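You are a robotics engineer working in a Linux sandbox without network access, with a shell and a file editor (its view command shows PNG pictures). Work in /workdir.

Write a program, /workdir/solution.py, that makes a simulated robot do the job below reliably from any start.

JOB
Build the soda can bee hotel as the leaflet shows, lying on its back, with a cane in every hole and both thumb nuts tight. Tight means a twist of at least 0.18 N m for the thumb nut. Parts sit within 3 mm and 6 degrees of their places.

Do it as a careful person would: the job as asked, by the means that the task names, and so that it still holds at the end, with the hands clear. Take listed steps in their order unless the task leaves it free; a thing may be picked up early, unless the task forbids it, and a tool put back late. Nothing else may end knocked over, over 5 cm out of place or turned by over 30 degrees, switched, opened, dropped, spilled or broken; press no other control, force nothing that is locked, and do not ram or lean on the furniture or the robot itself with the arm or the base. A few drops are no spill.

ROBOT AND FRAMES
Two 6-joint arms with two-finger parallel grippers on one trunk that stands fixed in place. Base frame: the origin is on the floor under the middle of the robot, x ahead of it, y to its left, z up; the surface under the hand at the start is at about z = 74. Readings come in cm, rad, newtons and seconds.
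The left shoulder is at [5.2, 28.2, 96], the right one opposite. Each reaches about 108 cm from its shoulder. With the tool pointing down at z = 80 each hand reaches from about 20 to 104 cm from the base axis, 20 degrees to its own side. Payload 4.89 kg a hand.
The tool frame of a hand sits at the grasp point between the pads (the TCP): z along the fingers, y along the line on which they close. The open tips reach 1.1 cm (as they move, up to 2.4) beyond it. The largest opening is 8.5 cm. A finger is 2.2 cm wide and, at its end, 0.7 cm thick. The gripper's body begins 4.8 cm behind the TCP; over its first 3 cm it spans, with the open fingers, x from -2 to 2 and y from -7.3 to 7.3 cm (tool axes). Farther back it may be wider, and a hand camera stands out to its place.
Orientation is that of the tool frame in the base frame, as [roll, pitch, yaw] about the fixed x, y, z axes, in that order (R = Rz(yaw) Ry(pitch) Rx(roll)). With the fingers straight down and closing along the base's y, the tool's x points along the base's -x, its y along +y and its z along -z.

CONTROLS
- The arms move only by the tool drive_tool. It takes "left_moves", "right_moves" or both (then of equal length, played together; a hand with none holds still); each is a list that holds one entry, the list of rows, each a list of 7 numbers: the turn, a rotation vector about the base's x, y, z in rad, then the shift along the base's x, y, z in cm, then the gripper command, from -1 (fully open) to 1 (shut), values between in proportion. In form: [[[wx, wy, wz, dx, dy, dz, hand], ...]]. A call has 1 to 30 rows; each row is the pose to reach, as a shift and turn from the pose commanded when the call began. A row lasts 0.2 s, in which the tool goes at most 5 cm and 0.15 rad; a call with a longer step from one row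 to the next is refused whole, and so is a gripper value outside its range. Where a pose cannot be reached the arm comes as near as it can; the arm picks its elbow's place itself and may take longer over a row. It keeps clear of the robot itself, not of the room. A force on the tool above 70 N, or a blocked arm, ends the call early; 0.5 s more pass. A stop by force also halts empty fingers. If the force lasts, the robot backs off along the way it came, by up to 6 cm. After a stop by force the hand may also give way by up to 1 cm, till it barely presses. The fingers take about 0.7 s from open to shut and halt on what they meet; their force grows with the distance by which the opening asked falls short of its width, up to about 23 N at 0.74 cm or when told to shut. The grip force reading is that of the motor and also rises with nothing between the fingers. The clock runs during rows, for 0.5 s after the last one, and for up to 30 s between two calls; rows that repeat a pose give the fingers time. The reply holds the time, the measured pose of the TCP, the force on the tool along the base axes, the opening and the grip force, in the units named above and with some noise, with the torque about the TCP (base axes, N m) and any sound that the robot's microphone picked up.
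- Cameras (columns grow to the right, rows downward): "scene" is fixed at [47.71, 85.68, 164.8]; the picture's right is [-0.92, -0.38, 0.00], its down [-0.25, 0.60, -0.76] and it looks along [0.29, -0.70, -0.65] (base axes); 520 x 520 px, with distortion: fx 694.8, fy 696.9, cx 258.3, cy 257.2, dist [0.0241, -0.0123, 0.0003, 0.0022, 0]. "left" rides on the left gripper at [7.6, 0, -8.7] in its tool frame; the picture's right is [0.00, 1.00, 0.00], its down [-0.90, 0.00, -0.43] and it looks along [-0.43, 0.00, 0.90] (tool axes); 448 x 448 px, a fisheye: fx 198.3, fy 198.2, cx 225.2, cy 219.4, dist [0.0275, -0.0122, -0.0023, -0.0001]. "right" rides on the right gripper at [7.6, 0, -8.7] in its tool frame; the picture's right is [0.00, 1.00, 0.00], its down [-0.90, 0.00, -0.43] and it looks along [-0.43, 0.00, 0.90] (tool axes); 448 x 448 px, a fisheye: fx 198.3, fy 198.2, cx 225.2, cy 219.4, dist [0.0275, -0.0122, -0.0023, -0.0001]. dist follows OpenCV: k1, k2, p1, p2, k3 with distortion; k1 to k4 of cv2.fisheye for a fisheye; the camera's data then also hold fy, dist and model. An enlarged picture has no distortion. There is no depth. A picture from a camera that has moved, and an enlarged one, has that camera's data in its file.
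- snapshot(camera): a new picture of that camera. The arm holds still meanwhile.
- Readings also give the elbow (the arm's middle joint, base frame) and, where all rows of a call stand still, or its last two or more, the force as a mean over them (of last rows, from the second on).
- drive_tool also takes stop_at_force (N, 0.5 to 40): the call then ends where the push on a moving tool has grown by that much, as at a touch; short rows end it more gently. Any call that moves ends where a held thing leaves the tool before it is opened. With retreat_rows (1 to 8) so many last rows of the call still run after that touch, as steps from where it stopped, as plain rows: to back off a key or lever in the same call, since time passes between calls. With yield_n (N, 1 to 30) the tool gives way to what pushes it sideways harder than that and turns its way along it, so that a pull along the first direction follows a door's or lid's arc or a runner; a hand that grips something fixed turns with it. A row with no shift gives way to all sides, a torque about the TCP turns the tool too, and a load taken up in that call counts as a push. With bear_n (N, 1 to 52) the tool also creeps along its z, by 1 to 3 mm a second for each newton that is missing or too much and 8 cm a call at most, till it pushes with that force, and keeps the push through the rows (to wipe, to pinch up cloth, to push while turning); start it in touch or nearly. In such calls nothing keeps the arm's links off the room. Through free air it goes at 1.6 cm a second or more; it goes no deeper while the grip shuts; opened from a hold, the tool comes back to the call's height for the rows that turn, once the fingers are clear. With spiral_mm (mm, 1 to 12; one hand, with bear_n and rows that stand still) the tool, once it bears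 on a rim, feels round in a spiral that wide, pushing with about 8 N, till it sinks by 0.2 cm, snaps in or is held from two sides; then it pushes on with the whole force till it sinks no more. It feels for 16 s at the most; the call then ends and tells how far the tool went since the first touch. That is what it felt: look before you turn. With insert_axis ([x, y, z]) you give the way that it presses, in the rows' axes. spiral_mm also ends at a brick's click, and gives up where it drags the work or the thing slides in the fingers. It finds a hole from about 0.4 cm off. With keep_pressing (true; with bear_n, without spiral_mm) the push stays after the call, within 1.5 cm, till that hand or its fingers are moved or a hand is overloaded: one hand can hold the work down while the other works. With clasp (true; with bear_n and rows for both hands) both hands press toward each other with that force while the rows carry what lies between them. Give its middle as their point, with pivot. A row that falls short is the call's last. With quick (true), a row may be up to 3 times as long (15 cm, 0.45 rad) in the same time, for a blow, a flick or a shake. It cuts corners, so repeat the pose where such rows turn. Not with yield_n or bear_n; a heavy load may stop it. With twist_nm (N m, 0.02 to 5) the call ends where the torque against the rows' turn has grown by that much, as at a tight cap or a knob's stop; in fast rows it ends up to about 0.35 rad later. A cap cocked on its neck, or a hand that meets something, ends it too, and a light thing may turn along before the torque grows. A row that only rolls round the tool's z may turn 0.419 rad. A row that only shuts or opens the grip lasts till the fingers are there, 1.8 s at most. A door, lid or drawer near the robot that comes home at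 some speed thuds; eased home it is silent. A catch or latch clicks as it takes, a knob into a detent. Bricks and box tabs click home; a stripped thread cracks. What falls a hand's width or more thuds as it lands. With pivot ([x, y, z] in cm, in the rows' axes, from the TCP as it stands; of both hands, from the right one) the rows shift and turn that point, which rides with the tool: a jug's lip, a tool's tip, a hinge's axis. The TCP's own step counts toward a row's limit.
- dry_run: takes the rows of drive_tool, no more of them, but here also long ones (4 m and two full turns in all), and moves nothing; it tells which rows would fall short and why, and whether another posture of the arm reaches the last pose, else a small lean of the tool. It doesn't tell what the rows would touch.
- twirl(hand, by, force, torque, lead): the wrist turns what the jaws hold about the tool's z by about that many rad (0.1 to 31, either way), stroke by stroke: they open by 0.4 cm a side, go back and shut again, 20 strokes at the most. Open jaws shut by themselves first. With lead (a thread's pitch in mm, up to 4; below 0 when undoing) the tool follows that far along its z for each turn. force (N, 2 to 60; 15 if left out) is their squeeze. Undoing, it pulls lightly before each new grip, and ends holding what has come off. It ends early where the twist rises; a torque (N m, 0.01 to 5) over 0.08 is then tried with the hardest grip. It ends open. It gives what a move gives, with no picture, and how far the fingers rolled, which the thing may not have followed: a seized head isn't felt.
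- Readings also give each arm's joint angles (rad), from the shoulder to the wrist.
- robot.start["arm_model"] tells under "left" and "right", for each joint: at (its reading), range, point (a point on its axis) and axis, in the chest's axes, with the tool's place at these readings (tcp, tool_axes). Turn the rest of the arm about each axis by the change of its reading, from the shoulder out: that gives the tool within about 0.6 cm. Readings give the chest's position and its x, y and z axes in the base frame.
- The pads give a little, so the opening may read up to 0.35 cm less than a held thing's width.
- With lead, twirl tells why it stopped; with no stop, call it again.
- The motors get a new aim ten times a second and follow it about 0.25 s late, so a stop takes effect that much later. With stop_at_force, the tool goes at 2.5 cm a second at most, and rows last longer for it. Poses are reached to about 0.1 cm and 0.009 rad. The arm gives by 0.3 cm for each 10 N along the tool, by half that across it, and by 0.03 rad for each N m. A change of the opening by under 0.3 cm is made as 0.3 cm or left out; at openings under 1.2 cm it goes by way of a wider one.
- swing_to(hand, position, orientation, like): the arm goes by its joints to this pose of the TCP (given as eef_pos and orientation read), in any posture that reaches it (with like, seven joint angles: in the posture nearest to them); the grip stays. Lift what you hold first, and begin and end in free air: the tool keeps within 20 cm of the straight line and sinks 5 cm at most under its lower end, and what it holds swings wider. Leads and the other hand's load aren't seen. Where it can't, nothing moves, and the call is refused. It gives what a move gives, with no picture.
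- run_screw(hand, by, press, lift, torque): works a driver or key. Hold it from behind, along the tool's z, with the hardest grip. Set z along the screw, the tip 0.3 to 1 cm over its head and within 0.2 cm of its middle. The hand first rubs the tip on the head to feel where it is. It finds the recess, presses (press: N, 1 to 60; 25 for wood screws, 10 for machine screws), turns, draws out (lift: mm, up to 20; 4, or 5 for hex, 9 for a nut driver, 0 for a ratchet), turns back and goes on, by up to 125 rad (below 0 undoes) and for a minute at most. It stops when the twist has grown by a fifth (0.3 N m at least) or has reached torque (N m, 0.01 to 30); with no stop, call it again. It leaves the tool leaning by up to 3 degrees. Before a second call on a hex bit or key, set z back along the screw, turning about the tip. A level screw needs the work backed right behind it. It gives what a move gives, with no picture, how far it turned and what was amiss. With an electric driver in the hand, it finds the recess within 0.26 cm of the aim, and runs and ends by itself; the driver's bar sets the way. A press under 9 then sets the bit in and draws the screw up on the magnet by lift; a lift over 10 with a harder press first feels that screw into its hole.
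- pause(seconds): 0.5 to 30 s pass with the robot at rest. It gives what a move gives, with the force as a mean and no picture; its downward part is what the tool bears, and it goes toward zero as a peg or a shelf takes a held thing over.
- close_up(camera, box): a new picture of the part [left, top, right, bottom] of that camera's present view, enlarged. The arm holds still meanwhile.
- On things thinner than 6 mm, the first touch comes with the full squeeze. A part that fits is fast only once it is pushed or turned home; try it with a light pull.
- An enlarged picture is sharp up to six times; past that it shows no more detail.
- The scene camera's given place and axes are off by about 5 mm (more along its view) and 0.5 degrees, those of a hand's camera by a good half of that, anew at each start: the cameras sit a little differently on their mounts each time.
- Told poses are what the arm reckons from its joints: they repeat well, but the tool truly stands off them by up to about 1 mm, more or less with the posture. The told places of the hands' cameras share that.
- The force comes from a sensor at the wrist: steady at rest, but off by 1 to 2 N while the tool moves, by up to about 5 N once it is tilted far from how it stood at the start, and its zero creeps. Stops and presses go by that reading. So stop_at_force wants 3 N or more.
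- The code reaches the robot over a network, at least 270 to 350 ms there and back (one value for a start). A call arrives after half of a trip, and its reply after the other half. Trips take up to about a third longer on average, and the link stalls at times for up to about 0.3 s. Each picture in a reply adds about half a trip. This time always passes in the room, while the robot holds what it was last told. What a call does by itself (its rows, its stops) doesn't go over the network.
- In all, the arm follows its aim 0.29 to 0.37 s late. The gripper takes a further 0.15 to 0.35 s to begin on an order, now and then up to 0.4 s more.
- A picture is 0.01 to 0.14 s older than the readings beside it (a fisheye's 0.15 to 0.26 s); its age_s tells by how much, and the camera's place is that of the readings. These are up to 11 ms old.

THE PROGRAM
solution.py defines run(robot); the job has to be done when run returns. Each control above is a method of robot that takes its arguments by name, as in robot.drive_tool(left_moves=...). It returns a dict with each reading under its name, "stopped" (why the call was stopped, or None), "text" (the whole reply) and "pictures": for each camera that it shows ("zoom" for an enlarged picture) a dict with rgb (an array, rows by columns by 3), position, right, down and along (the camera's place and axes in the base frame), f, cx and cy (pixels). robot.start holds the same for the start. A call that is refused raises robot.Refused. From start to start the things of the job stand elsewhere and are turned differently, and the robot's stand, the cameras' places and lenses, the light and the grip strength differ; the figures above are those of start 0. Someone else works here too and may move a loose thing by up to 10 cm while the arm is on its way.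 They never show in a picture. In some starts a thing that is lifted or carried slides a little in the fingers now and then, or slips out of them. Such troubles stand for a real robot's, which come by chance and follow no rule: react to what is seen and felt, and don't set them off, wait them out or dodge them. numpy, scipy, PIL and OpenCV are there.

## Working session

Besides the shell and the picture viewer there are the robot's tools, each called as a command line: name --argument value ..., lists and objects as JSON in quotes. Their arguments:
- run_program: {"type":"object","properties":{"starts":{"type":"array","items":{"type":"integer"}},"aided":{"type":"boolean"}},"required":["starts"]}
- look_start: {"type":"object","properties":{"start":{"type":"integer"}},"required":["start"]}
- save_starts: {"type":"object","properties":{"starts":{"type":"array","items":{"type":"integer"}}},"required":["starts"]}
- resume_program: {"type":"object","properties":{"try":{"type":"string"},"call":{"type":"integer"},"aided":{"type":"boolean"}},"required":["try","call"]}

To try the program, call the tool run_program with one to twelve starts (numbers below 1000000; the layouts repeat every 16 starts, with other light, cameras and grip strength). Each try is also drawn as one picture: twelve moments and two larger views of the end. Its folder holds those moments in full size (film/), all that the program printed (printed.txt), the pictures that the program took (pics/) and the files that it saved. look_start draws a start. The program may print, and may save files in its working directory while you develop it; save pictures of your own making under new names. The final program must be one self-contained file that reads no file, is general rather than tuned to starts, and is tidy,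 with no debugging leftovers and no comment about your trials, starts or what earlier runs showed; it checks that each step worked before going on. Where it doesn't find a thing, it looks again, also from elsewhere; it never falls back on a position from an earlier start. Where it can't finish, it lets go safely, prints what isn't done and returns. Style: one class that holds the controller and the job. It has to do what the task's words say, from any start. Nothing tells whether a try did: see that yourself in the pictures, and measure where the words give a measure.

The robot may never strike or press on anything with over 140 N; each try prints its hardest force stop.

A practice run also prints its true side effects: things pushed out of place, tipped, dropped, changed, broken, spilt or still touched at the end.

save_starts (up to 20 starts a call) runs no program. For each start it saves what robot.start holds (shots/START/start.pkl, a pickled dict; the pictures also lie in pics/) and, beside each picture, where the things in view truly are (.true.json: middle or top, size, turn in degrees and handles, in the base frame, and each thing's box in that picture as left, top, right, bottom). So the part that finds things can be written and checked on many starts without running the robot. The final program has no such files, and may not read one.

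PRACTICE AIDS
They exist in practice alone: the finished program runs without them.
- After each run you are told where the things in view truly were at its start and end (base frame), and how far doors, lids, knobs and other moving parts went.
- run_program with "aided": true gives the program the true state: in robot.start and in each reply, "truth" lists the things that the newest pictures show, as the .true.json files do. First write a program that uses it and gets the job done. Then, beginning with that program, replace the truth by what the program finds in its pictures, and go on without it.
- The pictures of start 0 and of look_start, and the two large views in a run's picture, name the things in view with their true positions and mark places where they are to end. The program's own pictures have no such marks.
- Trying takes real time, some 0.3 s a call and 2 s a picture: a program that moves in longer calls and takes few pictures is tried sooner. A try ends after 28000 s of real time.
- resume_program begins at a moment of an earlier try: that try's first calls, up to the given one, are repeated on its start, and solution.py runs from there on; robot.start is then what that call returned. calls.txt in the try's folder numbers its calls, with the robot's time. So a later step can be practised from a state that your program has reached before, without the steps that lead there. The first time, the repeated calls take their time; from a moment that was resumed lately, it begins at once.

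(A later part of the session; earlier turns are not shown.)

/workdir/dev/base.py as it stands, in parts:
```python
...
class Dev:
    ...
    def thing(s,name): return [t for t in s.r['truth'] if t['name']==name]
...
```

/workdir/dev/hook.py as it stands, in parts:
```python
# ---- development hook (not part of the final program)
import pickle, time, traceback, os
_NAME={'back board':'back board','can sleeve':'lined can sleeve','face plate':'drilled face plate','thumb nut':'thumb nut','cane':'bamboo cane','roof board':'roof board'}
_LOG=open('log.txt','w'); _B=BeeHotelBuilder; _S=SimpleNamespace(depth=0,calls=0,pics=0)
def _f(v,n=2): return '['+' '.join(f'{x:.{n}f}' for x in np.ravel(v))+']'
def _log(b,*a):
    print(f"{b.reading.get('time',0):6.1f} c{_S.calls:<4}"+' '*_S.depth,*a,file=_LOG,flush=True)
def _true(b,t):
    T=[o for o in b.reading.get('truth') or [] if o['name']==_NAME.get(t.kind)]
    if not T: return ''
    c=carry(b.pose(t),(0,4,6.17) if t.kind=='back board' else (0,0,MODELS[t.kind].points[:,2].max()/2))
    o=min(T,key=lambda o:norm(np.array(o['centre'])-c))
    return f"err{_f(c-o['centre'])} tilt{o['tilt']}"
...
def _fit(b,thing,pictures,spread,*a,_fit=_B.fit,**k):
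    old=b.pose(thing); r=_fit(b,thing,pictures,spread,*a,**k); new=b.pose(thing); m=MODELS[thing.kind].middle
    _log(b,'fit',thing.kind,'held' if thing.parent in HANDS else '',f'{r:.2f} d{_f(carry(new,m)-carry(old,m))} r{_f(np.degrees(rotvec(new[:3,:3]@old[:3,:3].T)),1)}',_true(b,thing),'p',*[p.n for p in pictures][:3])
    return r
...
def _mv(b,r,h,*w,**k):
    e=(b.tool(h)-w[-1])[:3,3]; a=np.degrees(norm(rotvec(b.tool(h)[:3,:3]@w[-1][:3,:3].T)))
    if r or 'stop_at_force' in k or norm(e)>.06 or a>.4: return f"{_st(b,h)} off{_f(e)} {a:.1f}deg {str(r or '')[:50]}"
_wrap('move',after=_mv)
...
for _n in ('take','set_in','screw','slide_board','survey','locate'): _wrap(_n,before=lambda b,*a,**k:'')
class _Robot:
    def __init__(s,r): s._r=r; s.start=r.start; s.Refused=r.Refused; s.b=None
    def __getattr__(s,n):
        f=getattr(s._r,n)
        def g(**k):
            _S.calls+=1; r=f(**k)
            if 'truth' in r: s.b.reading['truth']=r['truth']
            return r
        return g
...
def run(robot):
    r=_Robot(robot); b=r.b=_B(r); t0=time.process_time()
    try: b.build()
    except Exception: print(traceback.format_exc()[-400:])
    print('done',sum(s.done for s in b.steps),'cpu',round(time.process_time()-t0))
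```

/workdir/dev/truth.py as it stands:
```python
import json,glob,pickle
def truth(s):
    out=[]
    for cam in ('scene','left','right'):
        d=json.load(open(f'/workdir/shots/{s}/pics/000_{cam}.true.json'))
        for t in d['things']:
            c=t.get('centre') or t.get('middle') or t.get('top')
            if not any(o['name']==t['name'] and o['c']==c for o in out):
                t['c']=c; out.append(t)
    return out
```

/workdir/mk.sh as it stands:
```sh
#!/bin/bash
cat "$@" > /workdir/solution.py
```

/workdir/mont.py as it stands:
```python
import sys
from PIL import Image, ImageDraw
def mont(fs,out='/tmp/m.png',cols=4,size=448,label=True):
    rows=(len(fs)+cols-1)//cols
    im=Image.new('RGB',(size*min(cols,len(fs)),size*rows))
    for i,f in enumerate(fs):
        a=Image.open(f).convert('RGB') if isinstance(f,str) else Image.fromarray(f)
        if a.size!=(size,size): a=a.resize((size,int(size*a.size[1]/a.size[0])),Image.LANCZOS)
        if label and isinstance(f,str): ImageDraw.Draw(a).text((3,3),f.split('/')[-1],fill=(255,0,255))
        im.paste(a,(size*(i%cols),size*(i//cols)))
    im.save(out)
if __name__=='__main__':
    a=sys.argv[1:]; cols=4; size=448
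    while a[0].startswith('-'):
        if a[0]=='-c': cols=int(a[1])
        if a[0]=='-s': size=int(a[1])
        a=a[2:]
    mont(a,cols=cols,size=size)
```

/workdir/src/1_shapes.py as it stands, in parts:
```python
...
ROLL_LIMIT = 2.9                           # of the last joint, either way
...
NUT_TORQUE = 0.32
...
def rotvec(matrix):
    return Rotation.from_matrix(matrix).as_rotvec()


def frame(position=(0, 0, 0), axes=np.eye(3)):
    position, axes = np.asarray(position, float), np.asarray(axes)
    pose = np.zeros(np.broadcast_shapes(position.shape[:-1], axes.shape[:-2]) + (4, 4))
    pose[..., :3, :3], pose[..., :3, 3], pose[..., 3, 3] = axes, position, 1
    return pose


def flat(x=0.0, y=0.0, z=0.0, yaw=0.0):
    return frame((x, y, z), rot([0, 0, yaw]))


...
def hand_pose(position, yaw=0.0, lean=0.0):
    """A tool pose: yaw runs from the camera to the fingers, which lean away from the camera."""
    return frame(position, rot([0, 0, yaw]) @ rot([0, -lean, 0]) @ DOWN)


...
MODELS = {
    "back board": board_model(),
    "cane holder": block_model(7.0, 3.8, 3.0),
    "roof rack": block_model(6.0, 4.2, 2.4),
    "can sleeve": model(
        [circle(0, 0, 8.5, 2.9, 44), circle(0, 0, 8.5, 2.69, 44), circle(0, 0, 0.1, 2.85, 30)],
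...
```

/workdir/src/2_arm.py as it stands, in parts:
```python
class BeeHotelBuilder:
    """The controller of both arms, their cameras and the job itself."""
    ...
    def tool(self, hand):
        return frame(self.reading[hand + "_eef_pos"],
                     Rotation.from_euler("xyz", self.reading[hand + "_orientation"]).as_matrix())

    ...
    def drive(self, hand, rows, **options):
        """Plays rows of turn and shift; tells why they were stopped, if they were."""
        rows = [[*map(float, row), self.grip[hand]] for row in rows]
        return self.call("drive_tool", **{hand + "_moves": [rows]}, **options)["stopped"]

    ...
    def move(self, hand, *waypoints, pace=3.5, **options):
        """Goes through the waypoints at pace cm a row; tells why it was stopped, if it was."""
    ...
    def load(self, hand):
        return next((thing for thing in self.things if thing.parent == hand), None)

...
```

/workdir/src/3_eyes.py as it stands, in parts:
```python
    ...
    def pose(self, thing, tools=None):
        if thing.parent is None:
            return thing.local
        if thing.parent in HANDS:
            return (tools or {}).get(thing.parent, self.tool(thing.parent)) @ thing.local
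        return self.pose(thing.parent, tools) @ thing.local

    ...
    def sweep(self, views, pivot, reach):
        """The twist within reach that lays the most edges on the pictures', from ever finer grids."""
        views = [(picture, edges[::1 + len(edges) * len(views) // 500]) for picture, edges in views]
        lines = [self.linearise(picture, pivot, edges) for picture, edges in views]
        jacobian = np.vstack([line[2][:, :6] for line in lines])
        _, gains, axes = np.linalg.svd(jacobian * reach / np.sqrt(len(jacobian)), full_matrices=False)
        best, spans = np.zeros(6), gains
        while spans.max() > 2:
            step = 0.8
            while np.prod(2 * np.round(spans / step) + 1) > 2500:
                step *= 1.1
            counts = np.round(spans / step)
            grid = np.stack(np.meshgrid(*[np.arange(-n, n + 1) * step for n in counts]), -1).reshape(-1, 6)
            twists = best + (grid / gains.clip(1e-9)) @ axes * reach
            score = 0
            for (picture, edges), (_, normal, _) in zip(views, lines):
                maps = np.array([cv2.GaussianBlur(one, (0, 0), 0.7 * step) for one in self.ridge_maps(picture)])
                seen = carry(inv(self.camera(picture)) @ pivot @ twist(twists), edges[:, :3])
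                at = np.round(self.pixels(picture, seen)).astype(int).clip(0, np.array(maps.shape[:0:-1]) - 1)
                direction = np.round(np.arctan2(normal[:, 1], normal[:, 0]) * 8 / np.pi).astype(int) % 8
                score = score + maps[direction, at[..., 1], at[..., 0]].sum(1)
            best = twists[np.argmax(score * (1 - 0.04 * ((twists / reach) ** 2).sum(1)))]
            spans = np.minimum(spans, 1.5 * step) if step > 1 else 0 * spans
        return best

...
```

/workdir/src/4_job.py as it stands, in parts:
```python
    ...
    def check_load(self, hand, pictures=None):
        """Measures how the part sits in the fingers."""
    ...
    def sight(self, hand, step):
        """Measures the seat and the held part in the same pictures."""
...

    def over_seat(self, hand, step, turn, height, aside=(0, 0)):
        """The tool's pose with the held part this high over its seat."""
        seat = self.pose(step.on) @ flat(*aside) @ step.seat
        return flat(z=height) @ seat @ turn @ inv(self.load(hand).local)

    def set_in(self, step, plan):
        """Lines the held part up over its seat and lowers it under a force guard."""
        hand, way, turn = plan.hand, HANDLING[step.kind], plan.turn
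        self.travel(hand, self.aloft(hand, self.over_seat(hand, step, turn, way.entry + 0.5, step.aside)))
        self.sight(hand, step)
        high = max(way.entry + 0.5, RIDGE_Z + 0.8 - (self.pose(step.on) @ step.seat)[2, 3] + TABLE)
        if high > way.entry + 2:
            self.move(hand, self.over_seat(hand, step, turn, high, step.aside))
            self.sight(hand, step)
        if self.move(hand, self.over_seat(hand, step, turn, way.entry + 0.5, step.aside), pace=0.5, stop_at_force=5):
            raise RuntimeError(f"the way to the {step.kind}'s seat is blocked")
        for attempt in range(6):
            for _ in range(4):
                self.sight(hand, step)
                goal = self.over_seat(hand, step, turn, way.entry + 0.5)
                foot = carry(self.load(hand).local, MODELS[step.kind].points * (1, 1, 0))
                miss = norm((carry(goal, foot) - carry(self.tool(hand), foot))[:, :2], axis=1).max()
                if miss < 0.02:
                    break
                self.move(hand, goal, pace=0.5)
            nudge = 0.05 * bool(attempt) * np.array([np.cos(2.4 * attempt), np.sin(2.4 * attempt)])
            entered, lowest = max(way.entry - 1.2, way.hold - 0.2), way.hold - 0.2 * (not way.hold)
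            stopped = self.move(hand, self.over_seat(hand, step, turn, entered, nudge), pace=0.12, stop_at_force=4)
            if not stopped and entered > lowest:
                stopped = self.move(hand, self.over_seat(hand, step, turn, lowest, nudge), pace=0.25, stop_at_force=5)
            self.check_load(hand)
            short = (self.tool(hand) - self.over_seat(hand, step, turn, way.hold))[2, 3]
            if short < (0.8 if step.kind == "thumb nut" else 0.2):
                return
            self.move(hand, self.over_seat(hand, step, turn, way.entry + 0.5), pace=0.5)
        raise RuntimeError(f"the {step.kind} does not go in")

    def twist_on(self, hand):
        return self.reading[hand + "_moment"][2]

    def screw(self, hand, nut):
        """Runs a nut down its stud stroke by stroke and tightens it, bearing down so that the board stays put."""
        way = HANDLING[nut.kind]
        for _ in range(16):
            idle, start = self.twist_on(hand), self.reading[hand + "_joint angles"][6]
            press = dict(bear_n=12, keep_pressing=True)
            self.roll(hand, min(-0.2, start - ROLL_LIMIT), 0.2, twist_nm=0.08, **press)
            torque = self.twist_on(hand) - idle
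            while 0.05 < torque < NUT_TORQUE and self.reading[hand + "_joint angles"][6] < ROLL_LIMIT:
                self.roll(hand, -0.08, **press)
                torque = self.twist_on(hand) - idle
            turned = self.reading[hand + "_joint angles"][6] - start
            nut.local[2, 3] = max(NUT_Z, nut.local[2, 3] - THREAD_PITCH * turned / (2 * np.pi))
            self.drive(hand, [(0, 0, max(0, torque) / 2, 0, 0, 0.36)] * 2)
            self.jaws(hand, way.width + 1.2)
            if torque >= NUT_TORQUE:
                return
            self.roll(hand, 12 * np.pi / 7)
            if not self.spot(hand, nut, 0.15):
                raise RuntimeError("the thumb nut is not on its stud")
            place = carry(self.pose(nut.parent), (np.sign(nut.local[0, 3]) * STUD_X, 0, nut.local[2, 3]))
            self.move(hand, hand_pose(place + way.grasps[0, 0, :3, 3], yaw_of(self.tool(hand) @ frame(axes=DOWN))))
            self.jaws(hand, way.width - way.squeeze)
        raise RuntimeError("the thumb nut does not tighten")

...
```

```bash
cd /workdir; cut -c1-170 runs/011_start10/log.txt
```

```text
   1.2 c3    locate 
   1.2 c3     survey 
   5.2 c4      move l at[51.97 41.89 106.04] F[0.2 -0.7 0.0] Mz0.01 gap8.52 q6 -0.29 off[-0.02 -0.10 0.02] 0.1deg 
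   7.0 c5      move r at[65.98 -25.02 108.06] F[-0.3 -0.5 -0.5] Mz0.01 gap8.52 q6 0.06 off[-0.02 -0.02 0.06] 0.1deg 
  15.8 c11     move r at[51.96 -42.08 106.03] F[-0.5 -0.1 -0.6] Mz0.00 gap8.52 q6 -0.30 off[-0.03 -0.07 0.01] 0.6deg 
  18.6 c12     move l at[66.01 25.09 108.03] F[-0.6 0.1 -0.2] Mz0.02 gap8.52 q6 0.07 off[0.01 0.09 0.03] 0.2deg 
  22.2 c15     move l at[72.96 3.94 107.97] F[-0.6 0.0 -0.4] Mz0.01 gap8.52 q6 0.35 off[-0.04 -0.06 -0.03] 0.4deg 
  22.2 c17    fit back board  0.74 d[-0.84 0.21 0.16] r[0.0 -0.0 -2.3] err[0.01 -0.28 0.13] tilt0 p 5 6 8
  22.2 c17    fit back board  0.49 d[1.16 -0.23 0.03] r[-0.0 -0.0 -1.4] err[-0.39 0.09 0.00] tilt0 p 5 6 8
  22.2 c17    fit back board  0.21 d[-0.17 -0.21 -0.00] r[0.0 -0.0 5.0] err[2.25 23.18 -0.03] tilt0 p 5 6 8
  22.2 c17    fit back board  0.32 d[-0.06 -0.97 0.02] r[0.0 0.0 -2.1] err[0.06 -0.32 -0.01] tilt0 p 5 6 8
  28.4 c18   move l at[52.03 42.07 106.03] F[0.0 -0.5 0.1] Mz0.03 gap8.52 q6 -0.29 off[0.04 0.08 0.01] 0.4deg 
  40.6 c23   move r at[76.30 -3.75 96.07] F[-0.5 -0.3 0.1] Mz0.02 gap8.52 q6 -0.00 off[-0.01 0.03 0.07] 0.2deg 
  48.2 c28   fit back board  0.83 d[0.19 0.26 0.00] r[0.0 -0.0 -0.1] err[0.20 -0.02 -0.03] tilt0 p 23
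  48.2 c28   fit back board  0.91 d[-0.13 -0.03 0.00] r[0.0 -0.0 0.0] err[0.07 -0.05 -0.03] tilt0 p 19 21 23
  48.2 c28   fit back board  0.88 d[-0.01 0.00 -0.00] r[0.0 -0.0 0.0] err[0.07 -0.05 -0.03] tilt0 p 23
  48.2 c28   fit back board  0.90 d[0.01 -0.00 -0.00] r[0.0 -0.0 -0.0] err[0.07 -0.05 -0.03] tilt0 p 19 21 23
  48.2 c28   calibrate right True [0.05 -0.08 0.04] [0.08 -0.06 -0.05]
  60.4 c30   move l at[75.60 -3.18 95.98] F[-0.4 0.0 0.0] Mz0.00 gap8.52 q6 -2.40 off[-0.07 -0.08 -0.02] 0.3deg 
  68.0 c34   move l at[75.69 -3.06 96.06] F[-0.1 -0.5 -0.1] Mz0.01 gap8.52 q6 -0.00 off[0.02 0.04 0.06] 0.3deg 
  75.6 c39   fit back board  0.93 d[-0.07 -0.19 0.00] r[-0.0 -0.0 -0.1] err[0.01 -0.25 -0.03] tilt0 p 34
  75.6 c39   fit back board  0.94 d[0.08 0.16 0.00] r[-0.0 -0.0 0.1] err[0.08 -0.08 -0.03] tilt0 p 30 32 34
  75.6 c39   fit back board  0.96 d[0.01 -0.01 -0.00] r[-0.0 0.0 0.0] err[0.09 -0.09 -0.03] tilt0 p 34
  75.6 c39   fit back board  0.94 d[-0.01 0.01 0.00] r[-0.0 -0.0 -0.0] err[0.08 -0.08 -0.03] tilt0 p 30 32 34
  75.6 c39   calibrate left True [0.20 -0.04 0.17] [-0.05 -0.06 -0.00]
  75.6 c39   locate 
  75.6 c39    fit roof rack  0.63 d[1.30 -0.36 0.01] r[0.0 -0.0 -0.3]  p 5 6 8
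  75.6 c39    fit roof rack  0.63 d[1.30 -0.37 0.01] r[0.0 -0.0 -0.3]  p 5 6 8
  75.6 c39    fit roof rack  0.27 d[-0.49 -0.09 0.16] r[-0.0 -0.0 -1.2]  p 5 6 8
  75.6 c39    fit roof rack  0.27 d[-0.49 -0.09 0.17] r[-0.0 -0.0 -1.2]  p 5 6 8
  75.6 c39    fit cane holder  0.89 d[-0.26 -0.47 -0.03] r[-0.0 -0.0 -0.1]  p 5 6 8
  75.6 c39    fit cane holder  0.40 d[-0.22 -0.64 -0.03] r[-0.0 -0.0 4.6]  p 5 6 8
  75.6 c39    fit cane holder  0.72 d[-0.59 -0.09 -0.03] r[-0.0 -0.0 4.9]  p 5 6 8
  75.6 c39    fit cane holder  0.35 d[0.03 0.13 -0.01] r[-0.0 -0.0 2.7]  p 5 6 8
  75.6 c39    fit face plate  0.98 d[-0.25 -0.01 -0.06] r[-0.0 -0.0 -2.6] err[0.05 -0.11 -0.06] tilt0 p 5 6 8
  75.6 c39    fit face plate  0.36 d[-1.05 0.01 -0.03] r[-0.0 0.0 8.2] err[0.05 -0.09 -0.03] tilt0 p 5 6 8
  75.6 c39    fit face plate  0.33 d[0.07 -0.43 -0.02] r[0.0 0.0 6.8] err[-1.63 -0.53 -0.02] tilt0 p 5 6 8
  75.6 c39    fit face plate  0.32 d[0.65 0.21 -0.01] r[-0.0 0.0 -3.5] err[-1.45 -0.69 -0.01] tilt0 p 5 6 8
  75.6 c39    fit can sleeve  0.82 d[0.10 -0.19 -0.09] r[-0.0 -0.0 0.0] err[0.10 -0.09 -0.04] tilt0 p 5 6 8
  75.6 c39    fit can sleeve  0.17 d[-0.28 -1.07 0.01] r[-0.0 -0.0 -0.0] err[15.72 -0.97 0.06] tilt0 p 5 6 8
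  75.6 c39    fit can sleeve  0.33 d[0.53 -0.97 0.01] r[-0.0 -0.0 -0.0] err[18.53 -72.47 0.06] tilt0 p 5 6 8
  75.6 c39    fit can sleeve  0.30 d[-0.17 0.86 -0.00] r[-0.0 -0.0 0.0] err[19.03 -73.04 0.05] tilt0 p 5 6 8
  75.6 c39    fit thumb nut  0.84 d[-0.05 0.16 -0.09] r[-0.0 -0.0 -0.0] err[0.05 -0.04 -0.09] tilt0 p 5 6 8
  75.6 c39    fit thumb nut  0.84 d[-0.30 0.03 -0.01] r[-0.0 0.0 0.0] err[0.10 -0.07 -0.01] tilt0 p 5 6 8
  75.6 c39    fit thumb nut  0.60 d[0.17 0.00 0.04] r[0.0 -0.0 -0.0] err[39.37 11.10 0.04] tilt0 p 5 6 8
  75.6 c39    fit thumb nut  0.41 d[-0.98 0.24 -0.04] r[-0.0 -0.0 0.0] err[38.22 0.94 -0.04] tilt0 p 5 6 8
  75.6 c39    fit thumb nut  0.84 d[-0.30 0.03 -0.01] r[-0.0 0.0 -0.0] err[0.10 -0.07 -0.01] tilt0 p 5 6 8
  75.6 c39    fit thumb nut  0.86 d[-0.06 1.36 -0.08] r[-0.0 -0.0 0.0] err[0.04 -0.04 -0.08] tilt0 p 5 6 8
  75.6 c39    fit thumb nut  0.84 d[-0.05 -1.43 -0.08] r[-0.0 -0.0 -0.0] err[0.05 -0.03 -0.08] tilt0 p 5 6 8
  75.6 c39    fit thumb nut  0.60 d[0.17 0.00 0.04] r[0.0 -0.0 0.0] err[39.37 11.10 0.04] tilt0 p 5 6 8
  75.6 c39   fit_part == can sleeve
  75.6 c39    plan can sleeve right cost -0.0 lean 6
  75.6 c39    take 
  88.8 c42     fit can sleeve  0.87 d[-0.11 0.10 -0.05] r[-0.0 0.0 0.0] err[-0.01 0.01 0.00] tilt0 p 41
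  91.1 c43     move r at[65.51 17.77 85.67] F[0.2 -0.2 -0.1] Mz0.01 gap8.04 q6 0.11 off[0.03 -0.07 0.02] 0.4deg 
  91.1 c44     fit can sleeve  0.84 d[-0.03 -0.03 -0.10] r[0.0 -0.0 0.0] err[-0.04 -0.02 -0.05] tilt0 p 43
  94.9 c45     move r at[65.45 17.83 82.01] F[-0.4 0.1 -0.2] Mz0.00 gap8.04 q6 0.11 off[0.00 0.01 -0.01] 0.2deg 
  96.9 c46     jaws 5.6 r at[65.45 17.83 82.03] F[-0.2 0.2 0.0] Mz0.00 gap5.76 q6 0.11 f19.8
  99.2 c48    fit can sleeve held 0.81 d[0.13 -0.06 -0.01] r[0.5 -0.7 0.0] err[0.06 -0.03 -0.09] tilt0 p 47
  99.2 c48    set_in 
 103.5 c51     fit can sleeve held 0.77 d[-0.01 -0.01 -0.01] r[-0.1 0.0 -0.0] err[0.01 -0.08 -0.13] tilt1 p 49 50
 103.5 c51     fit back board  0.92 d[-0.04 0.05 0.01] r[0.0 -0.0 0.0] err[0.05 -0.03 -0.02] tilt0 p 49 50
 105.9 c54     fit can sleeve held 0.79 d[0.00 -0.01 0.02] r[-0.0 -0.0 -0.0] err[0.03 -0.02 -0.12] tilt1 p 52 53
 105.9 c54     fit back board  0.93 d[0.01 -0.01 0.02] r[0.0 -0.0 0.0] err[0.06 -0.04 -0.01] tilt0 p 52 53
 112.8 c55     move r at[76.01 0.54 84.94] F[-0.1 0.0 -0.2] Mz0.00 gap5.76 q6 0.07 off[-0.01 0.03 -0.07] 0.4deg 
 112.8 c57     fit can sleeve held 0.73 d[-0.02 -0.00 0.01] r[-0.1 0.1 -0.0] err[0.06 -0.11 -0.14] tilt1 p 55 56
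 112.8 c57     fit back board  0.86 d[-0.02 0.01 -0.01] r[-0.0 -0.0 0.1] err[0.04 -0.03 -0.04] tilt0 p 55 56
 115.3 c58     move r at[76.01 0.41 85.04] F[-0.1 -0.4 0.3] Mz0.01 gap5.76 q6 0.07 off[0.00 -0.11 0.07] 0.5deg 
 115.3 c60     fit can sleeve held 0.75 d[0.02 -0.01 0.00] r[-0.0 -0.0 -0.0] err[0.04 -0.06 -0.14] tilt1 p 58 59
 115.3 c60     fit back board  0.85 d[0.01 -0.03 -0.02] r[-0.0 -0.0 -0.0] err[0.05 -0.06 -0.05] tilt0 p 58 59
 117.7 c61     move r at[75.96 0.54 84.97] F[-0.1 0.0 -0.4] Mz-0.01 gap5.76 q6 0.07 off[-0.04 0.04 0.01] 0.4deg 
 117.7 c63     fit can sleeve held 0.73 d[-0.01 -0.00 -0.01] r[-0.0 -0.0 -0.0] err[0.04 -0.11 -0.12] tilt0 p 61 62
 117.7 c63     fit back board  0.88 d[-0.02 -0.00 -0.01] r[-0.0 -0.0 -0.0] err[0.03 -0.06 -0.04] tilt0 p 61 62
 120.2 c64     move r at[76.01 0.50 84.92] F[-0.3 0.3 -0.2] Mz-0.01 gap5.76 q6 0.07 off[0.02 -0.00 -0.06] 0.3deg 
 120.2 c66     fit can sleeve held 0.73 d[0.02 0.01 -0.00] r[-0.1 -0.1 -0.0] err[0.07 -0.06 -0.07] tilt1 p 64 65
 120.2 c66     fit back board  0.86 d[0.00 0.04 -0.02] r[-0.0 -0.0 0.0] err[0.03 -0.02 -0.05] tilt0 p 64 65
 126.8 c68     move r at[76.00 0.52 83.56] F[-0.4 0.2 2.4] Mz-0.02 gap5.76 q6 0.07 off[0.02 -0.01 0.13] 0.3deg 
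 126.8 c69     fit can sleeve held 0.71 d[-0.01 0.01 0.00] r[0.1 -0.0 0.0] err[0.06 -0.13 -0.13] tilt1 p 68
 129.2 c70    jaws 6.8 r at[75.98 0.54 83.44] F[0.3 0.0 0.1] Mz-0.01 gap6.77 q6 0.07 f0.1
 131.6 c73    fit back board  0.87 d[-0.01 -0.02 -0.00] r[-0.0 -0.0 -0.0] err[0.03 -0.04 -0.03] tilt0 p 71 72
 131.6 c73    fit can sleeve  0.71 d[-0.05 0.04 -0.12] r[-0.0 -0.3 -0.0] err[-0.01 -0.00 -0.08] tilt0 p 71 72
 131.6 c73    misfit can sleeve 0.54
 131.6 c73   fit_part == face plate
 131.6 c73    plan face plate right cost 0.6 lean 11
 131.6 c73    take 
 136.2 c75     fit face plate  0.99 d[0.01 0.04 -0.02] r[0.0 -0.0 0.1] err[0.06 -0.07 -0.02] tilt0 p 74
 139.1 c77     fit face plate  0.85 d[-0.01 0.01 -0.07] r[-0.0 0.0 0.0] err[0.05 -0.06 -0.07] tilt0 p 76
 142.3 c78     move r at[69.55 -22.85 76.20] F[-0.3 -0.1 -0.3] Mz-0.01 gap7.96 q6 -0.23 off[0.04 -0.01 0.01] 0.2deg 
 144.6 c79     jaws 5.2 r at[69.55 -22.85 76.21] F[-0.2 -0.3 -0.2] Mz0.00 gap6.00 q6 -0.23 f34.4
```

```bash
cd /workdir
ls runs/011_start10/.link | sed 's/[0-9]*$//' | sort | uniq -c; ls runs/011_start10/.link | sort -V | tail -2; ls runs/011_start10/pics | tail -6; pgrep -af solution
cat >> dev/off.py <<'E'
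def load_states(run):
    """{call: (builder, picture)} for every shot of a dev run"""
    from PIL import Image
    import os
    out={}; f=open(run+'/states.pkl','rb'); base=pickle.load(open(run+'/'+sorted(x for x in os.listdir(run) if x.startswith('at'))[0],'rb'))['state']
    files=sorted(glob.glob(run+'/pics/*_zoom.png'),key=lambda p:int(p.split('/')[-1].split('_')[0])); k=0
    for fn in files:
        try: n,q,things,fix,reading=pickle.load(f)
        except EOFError: break
        b=BeeHotelBuilder.__new__(BeeHotelBuilder); b.__dict__.update(base); b.things,b.camera_fix,b.reading=things,fix,reading; b.board=things[0]
        q.file=fn; out[n]=(b,q)
    return out
def pic(q):
    q.image=cv2.GaussianBlur(cv2.imread(q.file)[...,::-1].astype(np.float32),(0,0),.9); return q
E
cat > /tmp/h.py <<'E'
import faulthandler; faulthandler.dump_traceback_later(15,exit=True)
exec(compile(open('/workdir/dev/off.py').read(),'off','exec'))
S=load_states('runs/011_start10'); n=max(S); b,q=S[n]; print(n,q.file,flush=True)
b.check_load('right',[pic(q)]); print('returned')
E
timeout 40 python3 /tmp/h.py 2>&1 | tail -9
```

```text
     82 answer
     81 call
      1 end
      1 pid
      1 up
pid
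up
094_zoom.json
094_zoom.png
096_zoom.json
096_zoom.png
101_zoom.json
101_zoom.png
80 runs/011_start10/pics/101_zoom.png
Timeout (0:00:15)!
Thread 0x00007fc98c925780 (most recent call first):
  File "<string>", line 625 in sweep
  File "<string>", line 587 in fit
  File "<string>", line 637 in refit
  File "<string>", line 930 in <genexpr>
  File "<string>", line 929 in check_load
  File "/tmp/h.py", line 4 in <module>
```

```bash
cd /workdir; python3 - <<'E'
s=open('src/3_eyes.py').read()
s=s.replace("""        while spans.max() > 2:
            step = 0.8
            while np.prod(2 * np.round(spans / step) + 1) > 2500:
                step *= 1.1
            counts = np.round(spans / step)
""","""        for _ in range(6):
            if spans.max() < 1.5:
                break
            step = next(step for step in np.geomspace(0.8, 2 * spans.max(), 50)
                        if np.prod(2 * np.round(spans / step) + 1) <= 2500)
            counts = np.round(spans / step)
""")
s=s.replace("            spans = np.minimum(spans, 1.5 * step) if step > 1 else 0 * spans\n","            spans = np.minimum(spans, 1.2 * step)\n")
open('src/3_eyes.py','w').write(s)
s=open('src/4_job.py').read()
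s=s.replace("""            while 0.05 < torque < NUT_TORQUE and self.reading[hand + "_joint angles"][6] < ROLL_LIMIT:
                self.roll""","""            for _ in range(12):
                if not 0.05 < torque < NUT_TORQUE or self.reading[hand + "_joint angles"][6] > ROLL_LIMIT:
                    break
                self.roll""")
open('src/4_job.py','w').write(s)
s=open('dev/hook.py').read()
s=s.replace("import pickle, time, traceback, os","import pickle, time, traceback, os, faulthandler\n_T0=time.time(); _DOG=open('watchdog.txt','w')")
s=s.replace("            _S.calls+=1; r=f(**k)\n","            if _S.calls>2500 or time.time()-_T0>3000: raise SystemExit('too long')\n            faulthandler.dump_traceback_later(600,exit=True,file=_DOG); _S.calls+=1; r=f(**k); faulthandler.dump_traceback_later(150,exit=True,file=_DOG)\n")
s=s.replace("    print('done'","    faulthandler.cancel_dump_traceback_later(); print('done'")
open('dev/hook.py','w').write(s)
E
grep -n "while " src/*.py; time timeout 40 python3 /tmp/h.py 2>&1 | tail -3; head -c 300 runs/011_start10/.link/call46; echo; head -c 400 runs/011_start10/.link/answer47 | strings | head -5; head -3 runs/010_start1/calls.txt | cut -c1-200
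```

```text
src/2_arm.py:77:        while speeds.sum() < needed:
src/2_arm.py:90:        while poses:
src/2_arm.py:92:            while poses and len(rows) < 30 and norm(rotvec(last[:3, :3] @ base[:3, :3].T)) < 2.9:
src/4_job.py:5:        """Searches the table for these things, from other places again while one is missing."""
src/4_job.py:80:        while chain[0].parent is not None:
src/4_job.py:172:        while thing.parent is not None and thing.parent not in HANDS:
80 runs/011_start10/pics/101_zoom.png
returned
{"name": "drive_tool", "input": {"right_moves": [[[0.0, 0.0, 0.0, 0.0, 0.0, 0.0, -0.3176470588235294]]]}, "slept": 0.0}
1 1.2 s pause
2 1.6 s snapshot
3 2.0 s snapshot
real	0m0.845s
user	0m0.904s
sys	0m0.127s
bash: strings: command not found
```

```bash
cd /workdir; cat > /tmp/a.py <<'E'
import json,pickle,numpy as np
from scipy.spatial.transform import Rotation as R
np.set_printoptions(precision=2,suppress=True,linewidth=150)
d='runs/011_start10/.link/'
def ans(i):
    b=open(d+f'answer{i}','rb').read()
    try: return json.loads(b)
    except Exception: return pickle.loads(b)
a=ans(5); print(type(a),list(a)[:8])
def find(a):
    if isinstance(a,dict):
        if 'right_eef_pos' in a: return a
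        for v in a.values():
            r=find(v)
            if r: return r
r=find(ans(0)); P=np.array(r['right_eef_pos']); Q=R.from_euler('xyz',r['right_orientation']); J=np.array(r['right_joint angles'])
for i in range(1,82):
    try: c=json.load(open(d+f'call{i}'))
    except Exception: continue
    if 'right_moves' in c['input']:
        row=np.array(c['input']['right_moves'][0][-1]); P=P+row[3:6]; Q=R.from_rotvec(row[:3])*Q
        r=find(ans(i)); J2=np.array(r['right_joint angles'])
        print(i,'shift',row[3:6],'meas-cmd',np.array(r['right_eef_pos'])-P,'mrad',1000*(R.from_euler('xyz',r['right_orientation'])*Q.inv()).as_rotvec(),'STOP' if r.get('stopped') else '')
        J=J2
E
timeout 60 python3 /tmp/a.py 2>&1 | tail -36
```

```text
<class 'dict'> ['stopped', 'text', 'time', 'left_eef_pos', 'left_orientation', 'left_wrist_force', 'left_moment', 'left_finger_gap']
5 shift [0.94 2.29 0.78] meas-cmd [-0.01 -0.01  0.05] mrad [ 0.4   2.   -0.53] 
8 shift [ 7.02 21.02 -0.06] meas-cmd [0.   0.   0.02] mrad [ 0.81  5.   -1.06] 
11 shift [-21.02 -38.02  -1.95] meas-cmd [-0.03 -0.07  0.03] mrad [ 2.25 -3.99  4.43] 
19 shift [ 24.34  38.27 -10.03] meas-cmd [-0.02 -0.04  0.01] mrad [-1.6   1.24  1.08] 
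21 shift [ 0.    0.   -3.98] meas-cmd [-0.01 -0.06 -0.03] mrad [-2.76  0.18 -3.26] 
23 shift [-0.01  0.02  4.04] meas-cmd [-0.02 -0.03  0.04] mrad [-2.19 -0.76  0.59] 
25 shift [ 0.01 -0.03 -4.07] meas-cmd [-0.02 -0.01  0.02] mrad [-5.03 -0.52 -0.56] 
27 shift [ 0.   -0.02  4.02] meas-cmd [0.02 0.01 0.05] mrad [-3.43 -0.69 -0.71] 
29 shift [-24.36 -38.26   9.99] meas-cmd [0.01 0.   0.01] mrad [-0.73 -0.   -1.14] 
41 shift [ 13.61  59.76 -15.47] meas-cmd [-0.03  0.02 -0.01] mrad [0.9  3.97 1.15] 
43 shift [-0.07  0.08 -4.84] meas-cmd [ 0.   -0.05  0.01] mrad [ 0.3  -2.14  2.77] 
45 shift [-0.06  0.05 -3.65] meas-cmd [ 0.01 -0.04  0.  ] mrad [ 3.41 -0.36  3.11] 
46 shift [0. 0. 0.] meas-cmd [ 0.01 -0.04  0.02] mrad [ 3.41 -0.36  3.11] 
47 shift [0.  0.  3.2] meas-cmd [-0.   -0.03  0.  ] mrad [ 3.41 -0.36  3.11] 
49 shift [ 10.59 -17.38  10.84] meas-cmd [ 0.02 -0.01  0.03] mrad [ 1.37 -0.75  1.78] 
52 shift [-0.06  0.03 -0.82] meas-cmd [0.   0.03 0.05] mrad [-2.43  0.36  0.04] 
55 shift [  0.04  -0.04 -10.26] meas-cmd [-0.    0.06 -0.02] mrad [ 0.88 -3.96 -3.26] 
58 shift [-0.   -0.02  0.03] meas-cmd [ 0.   -0.05  0.05] mrad [-0.32  3.42 -0.55] 
61 shift [-0.01  0.09 -0.08] meas-cmd [-0.04 -0.01  0.06] mrad [ 1.28 -2.94  2.25] 
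64 shift [ 0.03 -0.04  0.01] meas-cmd [-0.02 -0.01  0.  ] mrad [ 0.67 -0.11 -1.48] 
67 shift [-0.03  0.03  0.06] meas-cmd [ 0.02 -0.04  0.04] mrad [-1.7   0.87 -4.86] 
68 shift [-0.04  0.03 -1.58] meas-cmd [ 0.04 -0.05  0.17] mrad [-4.4  -0.37 -1.33] 
70 shift [0. 0. 0.] meas-cmd [ 0.02 -0.03  0.05] mrad [-4.4  -0.37 -1.33] 
71 shift [0. 0. 4.] meas-cmd [ 0.02 -0.04  0.02] mrad [-4.4  -0.37 -1.33] 
74 shift [ -6.47 -23.41   3.16] meas-cmd [-0.01 -0.02  0.02] mrad [ 0.71  2.32 -4.39] 
76 shift [  0.04   0.02 -12.19] meas-cmd [-0.02 -0.03  0.06] mrad [ 2.17 -0.38  1.18] 
78 shift [-0.    0.01 -2.23] meas-cmd [ 0.02 -0.04  0.07] mrad [ 3.32 -2.12 -1.71] 
79 shift [0. 0. 0.] meas-cmd [ 0.02 -0.04  0.08] mrad [ 3.32 -2.12 -1.71] 
80 shift [0.  0.  3.2] meas-cmd [-0.   -0.06  0.04] mrad [ 3.32 -2.12 -1.71] 
```

```bash
cd /workdir; cat > /tmp/a2.py <<'E'
exec(open('/tmp/a.py').read().split("r=find(ans(0))")[0])
last=None
for i in range(41,81):
    try: c=json.load(open(d+f'call{i}'))
    except Exception: continue
    if 'right_moves' in c['input']:
        rows=np.array(c['input']['right_moves'][0]); row=rows[-1]
        r=find(ans(i)); P=np.array(r['right_eef_pos']); Q=R.from_euler('xyz',r['right_orientation'])
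        if last: print(i,len(rows),'cmd',row[3:6],1000*row[:3],'  meas',P-last[0],1000*(Q*last[1].inv()).as_rotvec())
        last=P,Q
print(find(ans(58))['text'][:700])
E
timeout 60 python3 /tmp/a2.py 2>&1 | tail -36
```

```text
46 1 cmd [0. 0. 0.] [0. 0. 0.]   meas [0.   0.   0.02] [0. 0. 0.]
47 7 cmd [0.  0.  3.2] [-0.  0.  0.]   meas [-0.01  0.01  3.18] [0. 0. 0.]
49 14 cmd [ 10.59 -17.38  10.84] [  -8.17   12.95 -215.06]   meas [ 10.62 -17.36  10.87] [ -10.12   13.06 -216.36]
52 2 cmd [-0.06  0.03 -0.82] [ 3.8  -1.12  1.74]   meas [-0.08  0.07 -0.81] [0. 0. 0.]
55 24 cmd [  0.04  -0.04 -10.26] [ 4.5  -0.54  1.82]   meas [  0.03  -0.01 -10.33] [ 7.81 -4.87 -1.48]
58 2 cmd [-0.   -0.02  0.03] [-2.15  3.09  4.29]   meas [ 0.   -0.13  0.1 ] [-3.35 10.48  7.  ]
61 2 cmd [-0.01  0.09 -0.08] [ 1.74 -7.26 -2.88]   meas [-0.05  0.13 -0.07] [  3.36 -13.63  -0.09]
64 2 cmd [ 0.03 -0.04  0.01] [-1.48  6.99 -3.19]   meas [ 0.05 -0.04 -0.05] [-2.09  9.83 -6.91]
67 2 cmd [-0.03  0.03  0.06] [ 2.37 -0.98  4.38]   meas [0.01 0.   0.09] [ 0. -0.  1.]
68 16 cmd [-0.04  0.03 -1.58] [ 2.37 -0.98  3.38]   meas [-0.02  0.02 -1.45] [-0.34 -2.21  6.92]
70 1 cmd [0. 0. 0.] [0. 0. 0.]   meas [-0.02  0.02 -0.12] [0. 0. 0.]
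71 7 cmd [0. 0. 4.] [ 0.  0. -0.]   meas [ 0.   -0.01  3.97] [0. 0. 0.]
74 13 cmd [ -6.47 -23.41   3.16] [  30.27 -110.    -10.96]   meas [ -6.5  -23.4    3.16] [  35.05 -107.43  -13.84]
76 7 cmd [  0.04   0.02 -12.19] [-4.94 -2.59  4.43]   meas [  0.03   0.02 -12.15] [-3.47 -5.29 10.  ]
78 9 cmd [-0.    0.01 -2.23] [-1.46  2.68 -5.11]   meas [ 0.04  0.   -2.22] [-0.3   0.95 -8.  ]
79 1 cmd [0. 0. 0.] [0. 0. 0.]   meas [0.   0.   0.01] [0. 0. 0.]
80 7 cmd [0.  0.  3.2] [ 0. -0. -0.]   meas [-0.02 -0.02  3.16] [0. 0. 0.]
time: 115.3
left_eef_pos: [51.99, 41.96, 106.0]
left_orientation: [-3.14, -0.003, 3.138]
left_wrist_force: [0.7, -0.6, 0.1]
left_moment: [0.08, 0.07, 0.0]
left_finger_gap: 8.52
left_finger_force: 0.0
left_joint angles: [-0.295, -0.101, 0.0, 1.878, 1.773, 1.569, -0.3]
left_elbow: [2.11, 40.11, 138.28]
right_eef_pos: [76.01, 0.41, 85.04]
right_orientation: [3.136, 0.08, -2.829]
right_wrist_force: [-0.1, -0.4, 0.3]
right_moment: [0.06, -0.04, 0.01]
right_finger_gap: 5.76
right_finger_force: 19.8
right_joint angles: [0.38, 0.873, 0.0, 1.089, 2.042, 1.571, 0.068]
right_elbow: [35.99, -29.3, 123.29]
right joints allow a turn about the tool's z of: [2.967, -3.142]
chest position: [-0.01, -0.01, 96.
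```

```bash
cd /workdir; cat > dev/e6.py <<'E'

def run(robot):
    np.set_printoptions(precision=2,suppress=True,linewidth=150)
    r=_Robot(robot); b=r.b=_B(r); h='right'; rng=np.random.default_rng(0)
    b.move(h,hand_pose((72,-8,100),0.3,0.2))
    def go(tag,rows):
        a=b.tool(h); b.drive(h,rows); c=b.tool(h); row=np.array(rows[-1])
        _log(b,tag,'cmd',row[3:],1000*row[:3],'err',(c-a)[:3,3]-row[3:],1000*(rotvec(c[:3,:3]@a[:3,:3].T)-row[:3]))
    for k in range(8):
        d=np.r_[0,0,0,rng.uniform(-.08,.08,2),-.4 if k<5 else .6]; go('one',[d,d])
    for k in range(4):
        d=np.r_[0,0,0,rng.uniform(-.08,.08,2),-.6]; go('slow',[d*s for s in (.2,.4,.6,.8,1,1)])
    for k in range(4):
        d=np.r_[0,0,0,rng.uniform(-.08,.08,2),0]; go('hop',[d+(0,0,0,0,0,.5),d,d])
    for k in range(6):
        d=np.r_[rng.uniform(-.006,.006,3),0,0,0]; go('rot',[d+(0,0,.05,0,0,.5),d,d])
    faulthandler.cancel_dump_traceback_later()
E
./mk.sh src/*.py dev/hook.py dev/e6.py
```

```text
(no output)
```

run_program --starts '[2]' --aided true

```text
start 2: the program ran to its end; ended at 37 s after 23 calls; force stops 0; side effects: none; picture: runs/013_start2/film.png
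truly, at the start (base frame, cm): back board middle [83.0, 1.8, 80.2], turned 3.0 degrees; lined can sleeve middle [70.2, 22.7, 78.2], turned 162.0 degrees; drilled face plate middle [64.2, 6.5, 74.6], turned 100.0 degrees; roof board middle [83.5, -16.0, 79.9], turned -93.0 degrees; roof board middle [88.5, -16.3, 79.9], turned -93.0 degrees; bamboo cane middle [84.8, 26.2, 79.7], turned -90.0 degrees; bamboo cane middle [84.8, 22.7, 79.7], turned -90.0 degrees; bamboo cane middle [84.8, 19.2, 79.7], turned -90.0 degrees; bamboo cane middle [84.7, 15.7, 79.7], turned -90.0 degrees; bamboo cane middle [88.8, 24.5, 79.7], turned -90.0 degrees; bamboo cane middle [88.8, 21.0, 79.7], turned -90.0 degrees; bamboo cane middle [88.7, 17.5, 79.7], turned -90.0 degrees; thumb nut middle [66.5, -15.6, 74.7], turned 60.0 degrees; thumb nut middle [75.0, -16.8, 74.7], turned 69.0 degrees; address label middle [69.5, -41.5, 81.5], turned -90.0 degrees; label feeder middle [72.1, -41.5, 77.7], turned -90.0 degrees
truly, at the end (base frame, cm): back board middle [83.0, 1.8, 80.2], turned 3.0 degrees; lined can sleeve middle [70.2, 22.7, 78.2], turned 162.0 degrees; drilled face plate middle [64.2, 6.5, 74.6], turned 100.0 degrees; roof board middle [83.5, -16.0, 79.9], turned -93.0 degrees; roof board middle [88.5, -16.3, 79.9], turned -93.0 degrees; bamboo cane middle [84.8, 26.2, 79.7], turned -90.0 degrees; bamboo cane middle [84.8, 22.7, 79.7], turned -90.0 degrees; bamboo cane middle [84.8, 19.2, 79.7], turned -90.0 degrees; bamboo cane middle [84.7, 15.7, 79.7], turned -90.0 degrees; bamboo cane middle [88.8, 24.5, 79.7], turned -90.0 degrees; bamboo cane middle [88.8, 21.0, 79.7], turned -90.0 degrees; bamboo cane middle [88.7, 17.5, 79.7], turned -90.0 degrees; thumb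 nut middle [66.5, -15.6, 74.7], turned 60.0 degrees; thumb nut middle [75.0, -16.8, 74.7], turned 69.0 degrees; board holder middle [86.0, -16.2, 75.2], turned -93.0 degrees; cane holder middle [86.8, 21.0, 75.5], turned -90.0 degrees
```

```bash
cd /workdir; cut -c13- $(ls -d runs/*_start2 | tail -1)/log.txt
```

```text
 one cmd [ 0.02 -0.04 -0.4 ] [0. 0. 0.] err [-0.01  0.02 -0.03] [0.94 0.29 0.2 ]
 one cmd [-0.07 -0.08 -0.4 ] [0. 0. 0.] err [ 0.   -0.02 -0.01] [0. 0. 0.]
 one cmd [ 0.05  0.07 -0.4 ] [0. 0. 0.] err [-0.03 -0.02 -0.02] [0. 0. 0.]
 one cmd [ 0.02  0.04 -0.4 ] [0. 0. 0.] err [ 0.03  0.02 -0.02] [-0.94 -0.29 -0.2 ]
 one cmd [ 0.01  0.07 -0.4 ] [0. 0. 0.] err [ 0.01 -0.05  0.03] [0.94 0.29 0.2 ]
 one cmd [ 0.05 -0.08  0.6 ] [0. 0. 0.] err [-0.02  0.03  0.01] [0. 0. 0.]
 one cmd [ 0.06 -0.07  0.6 ] [0. 0. 0.] err [0.01 0.03 0.05] [0. 0. 0.]
 one cmd [ 0.04 -0.05  0.6 ] [0. 0. 0.] err [ 0.02 -0.01 -0.  ] [0. 0. 0.]
 slow cmd [ 0.06  0.01 -0.6 ] [0. 0. 0.] err [-0.04  0.   -0.01] [0. 0. 0.]
 slow cmd [-0.03 -0.01 -0.6 ] [0. 0. 0.] err [ 0.02 -0.01 -0.02] [0. 0. 0.]
 slow cmd [-0.08 -0.06 -0.6 ] [0. 0. 0.] err [ 0.02 -0.01 -0.02] [-0.94 -0.29 -0.2 ]
 slow cmd [ 0.03  0.02 -0.6 ] [0. 0. 0.] err [-0.03 -0.   -0.  ] [0.94 0.29 0.2 ]
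 hop cmd [ 0.02 -0.02  0.  ] [0. 0. 0.] err [-0.01  0.03  0.  ] [0. 0. 0.]
 hop cmd [0.08 0.08 0.  ] [0. 0. 0.] err [0.   0.   0.02] [-0.94 -0.29 -0.2 ]
 hop cmd [0.03 0.02 0.  ] [0. 0. 0.] err [ 0.04 -0.06 -0.02] [0.94 0.29 0.2 ]
 hop cmd [ 0.03 -0.02  0.  ] [0. 0. 0.] err [-0.04  0.02  0.02] [-0.94 -0.29 -0.2 ]
 rot cmd [0. 0. 0.] [-4.38  2.66  0.3 ] err [0.05 0.05 0.  ] [-1.13  1.93  1.9 ]
 rot cmd [0. 0. 0.] [-2.28 -0.17  4.67] err [-0.01  0.    0.01] [2.28 0.17 4.33]
 rot cmd [0. 0. 0.] [ 5.21 -1.71  0.86] err [-0.04  0.   -0.02] [-2.74  0.39 -5.46]
 rot cmd [0. 0. 0.] [-2.14  1.13 -1.95] err [ 0.01  0.   -0.05] [ 2.14 -1.13  0.95]
 rot cmd [0. 0. 0.] [-1.3   4.68 -3.27] err [ 0.06 -0.03  0.09] [ 2.58 -2.19  3.67]
 rot cmd [0. 0. 0.] [ 1.48 -4.99  3.99] err [-0.02  0.01 -0.05] [-1.48  4.99 -3.99]
```

```bash
cd /workdir; python3 - <<'E'
s=open('src/4_job.py').read()
old=s[s.index('    def over_seat('):s.index('    def set_in(')]
new='''    def over_seat(self, hand, step, turn, height, aside=(0, 0), rigid=False):
        """The tool's pose with the held part this high over its seat. The arm cannot make very small
        turns, so these are left out, and with rigid all of them."""
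        tool, local = self.tool(hand), self.load(hand).local
        place = flat(z=height) @ self.pose(step.on) @ flat(*aside) @ step.seat @ turn
        off = rotvec(place[:3, :3] @ (tool @ local)[:3, :3].T)
        if rigid or (norm(off[:2]) < 0.012 and abs(off[2]) < (0.006 if MODELS[step.kind].turns <= 2 else 0.05)):
            return frame((place - tool @ local)[:3, 3]) @ tool
        return place @ inv(local)

'''
s=s.replace(old,new)
old=s[s.index('        for attempt in range(6):\n            for _ in range(4):'):s.index('    def twist_on(')]
new='''        for attempt in range(6):
            nudge = 0.05 * bool(attempt) * np.array([np.cos(2.4 * attempt), np.sin(2.4 * attempt)])
            self.sight(hand, step)
            for tries in range(4):
                goal = self.over_seat(hand, step, turn, way.entry + 0.3, nudge, tries > 1)
                if np.allclose(goal[:2], self.tool(hand)[:2], 0, [1e-4, 1e-4, 1e-4, 0.025]):
                    break
                self.move(hand, flat(z=0.4) @ goal, goal, pace=1.0)
                if tries == 0:
                    self.sight(hand, step)
            entered, lowest = max(way.entry - 0.7, way.hold - 0.2), way.hold - 0.2 * (not way.hold)
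            stopped = self.move(hand, self.over_seat(hand, step, turn, entered, nudge, True), pace=0.12,
                                stop_at_force=4)
            if not stopped:
                self.move(hand, self.over_seat(hand, step, turn, lowest, nudge, True), pace=0.25, stop_at_force=5)
            self.check_load(hand)
            short = (self.tool(hand) - self.over_seat(hand, step, turn, way.hold, rigid=True))[2, 3]
            if short < (0.8 if step.kind == "thumb nut" else 0.2):
                return
            self.move(hand, self.over_seat(hand, step, turn, way.entry + 0.5, rigid=True), pace=0.5)
        raise RuntimeError(f"the {step.kind} does not go in")

'''
s=s.replace(old,new)
open('src/4_job.py','w').write(s)
s=open('dev/hook.py').read()
s=s.replace("or norm(e)>.06 or a>.4","or norm(e)>.2 or a>.9").replace("'thumb nut':'thumb nut',","'thumb nut':'thumb nut','roof rack':'board holder','cane holder':'cane holder',")
s=s.replace("    _log(b,'fit',","    if not _S.quiet: _log(b,'fit',").replace("pics=0)","pics=0,quiet=0)")
s=s.replace("class _Robot:","""def _search(b,thing,*a,_search=_B.search,**k):
    _S.quiet=1; r=_search(b,thing,*a,**k); _S.quiet=0; _log(b,'search',thing.kind,r,_f(thing.local[:3,3],1),_true(b,thing)); return r
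_B.search=_search
class _Robot:""")
open('dev/hook.py','w').write(s)
E
./mk.sh src/*.py dev/hook.py
```

```text
(no output)
```

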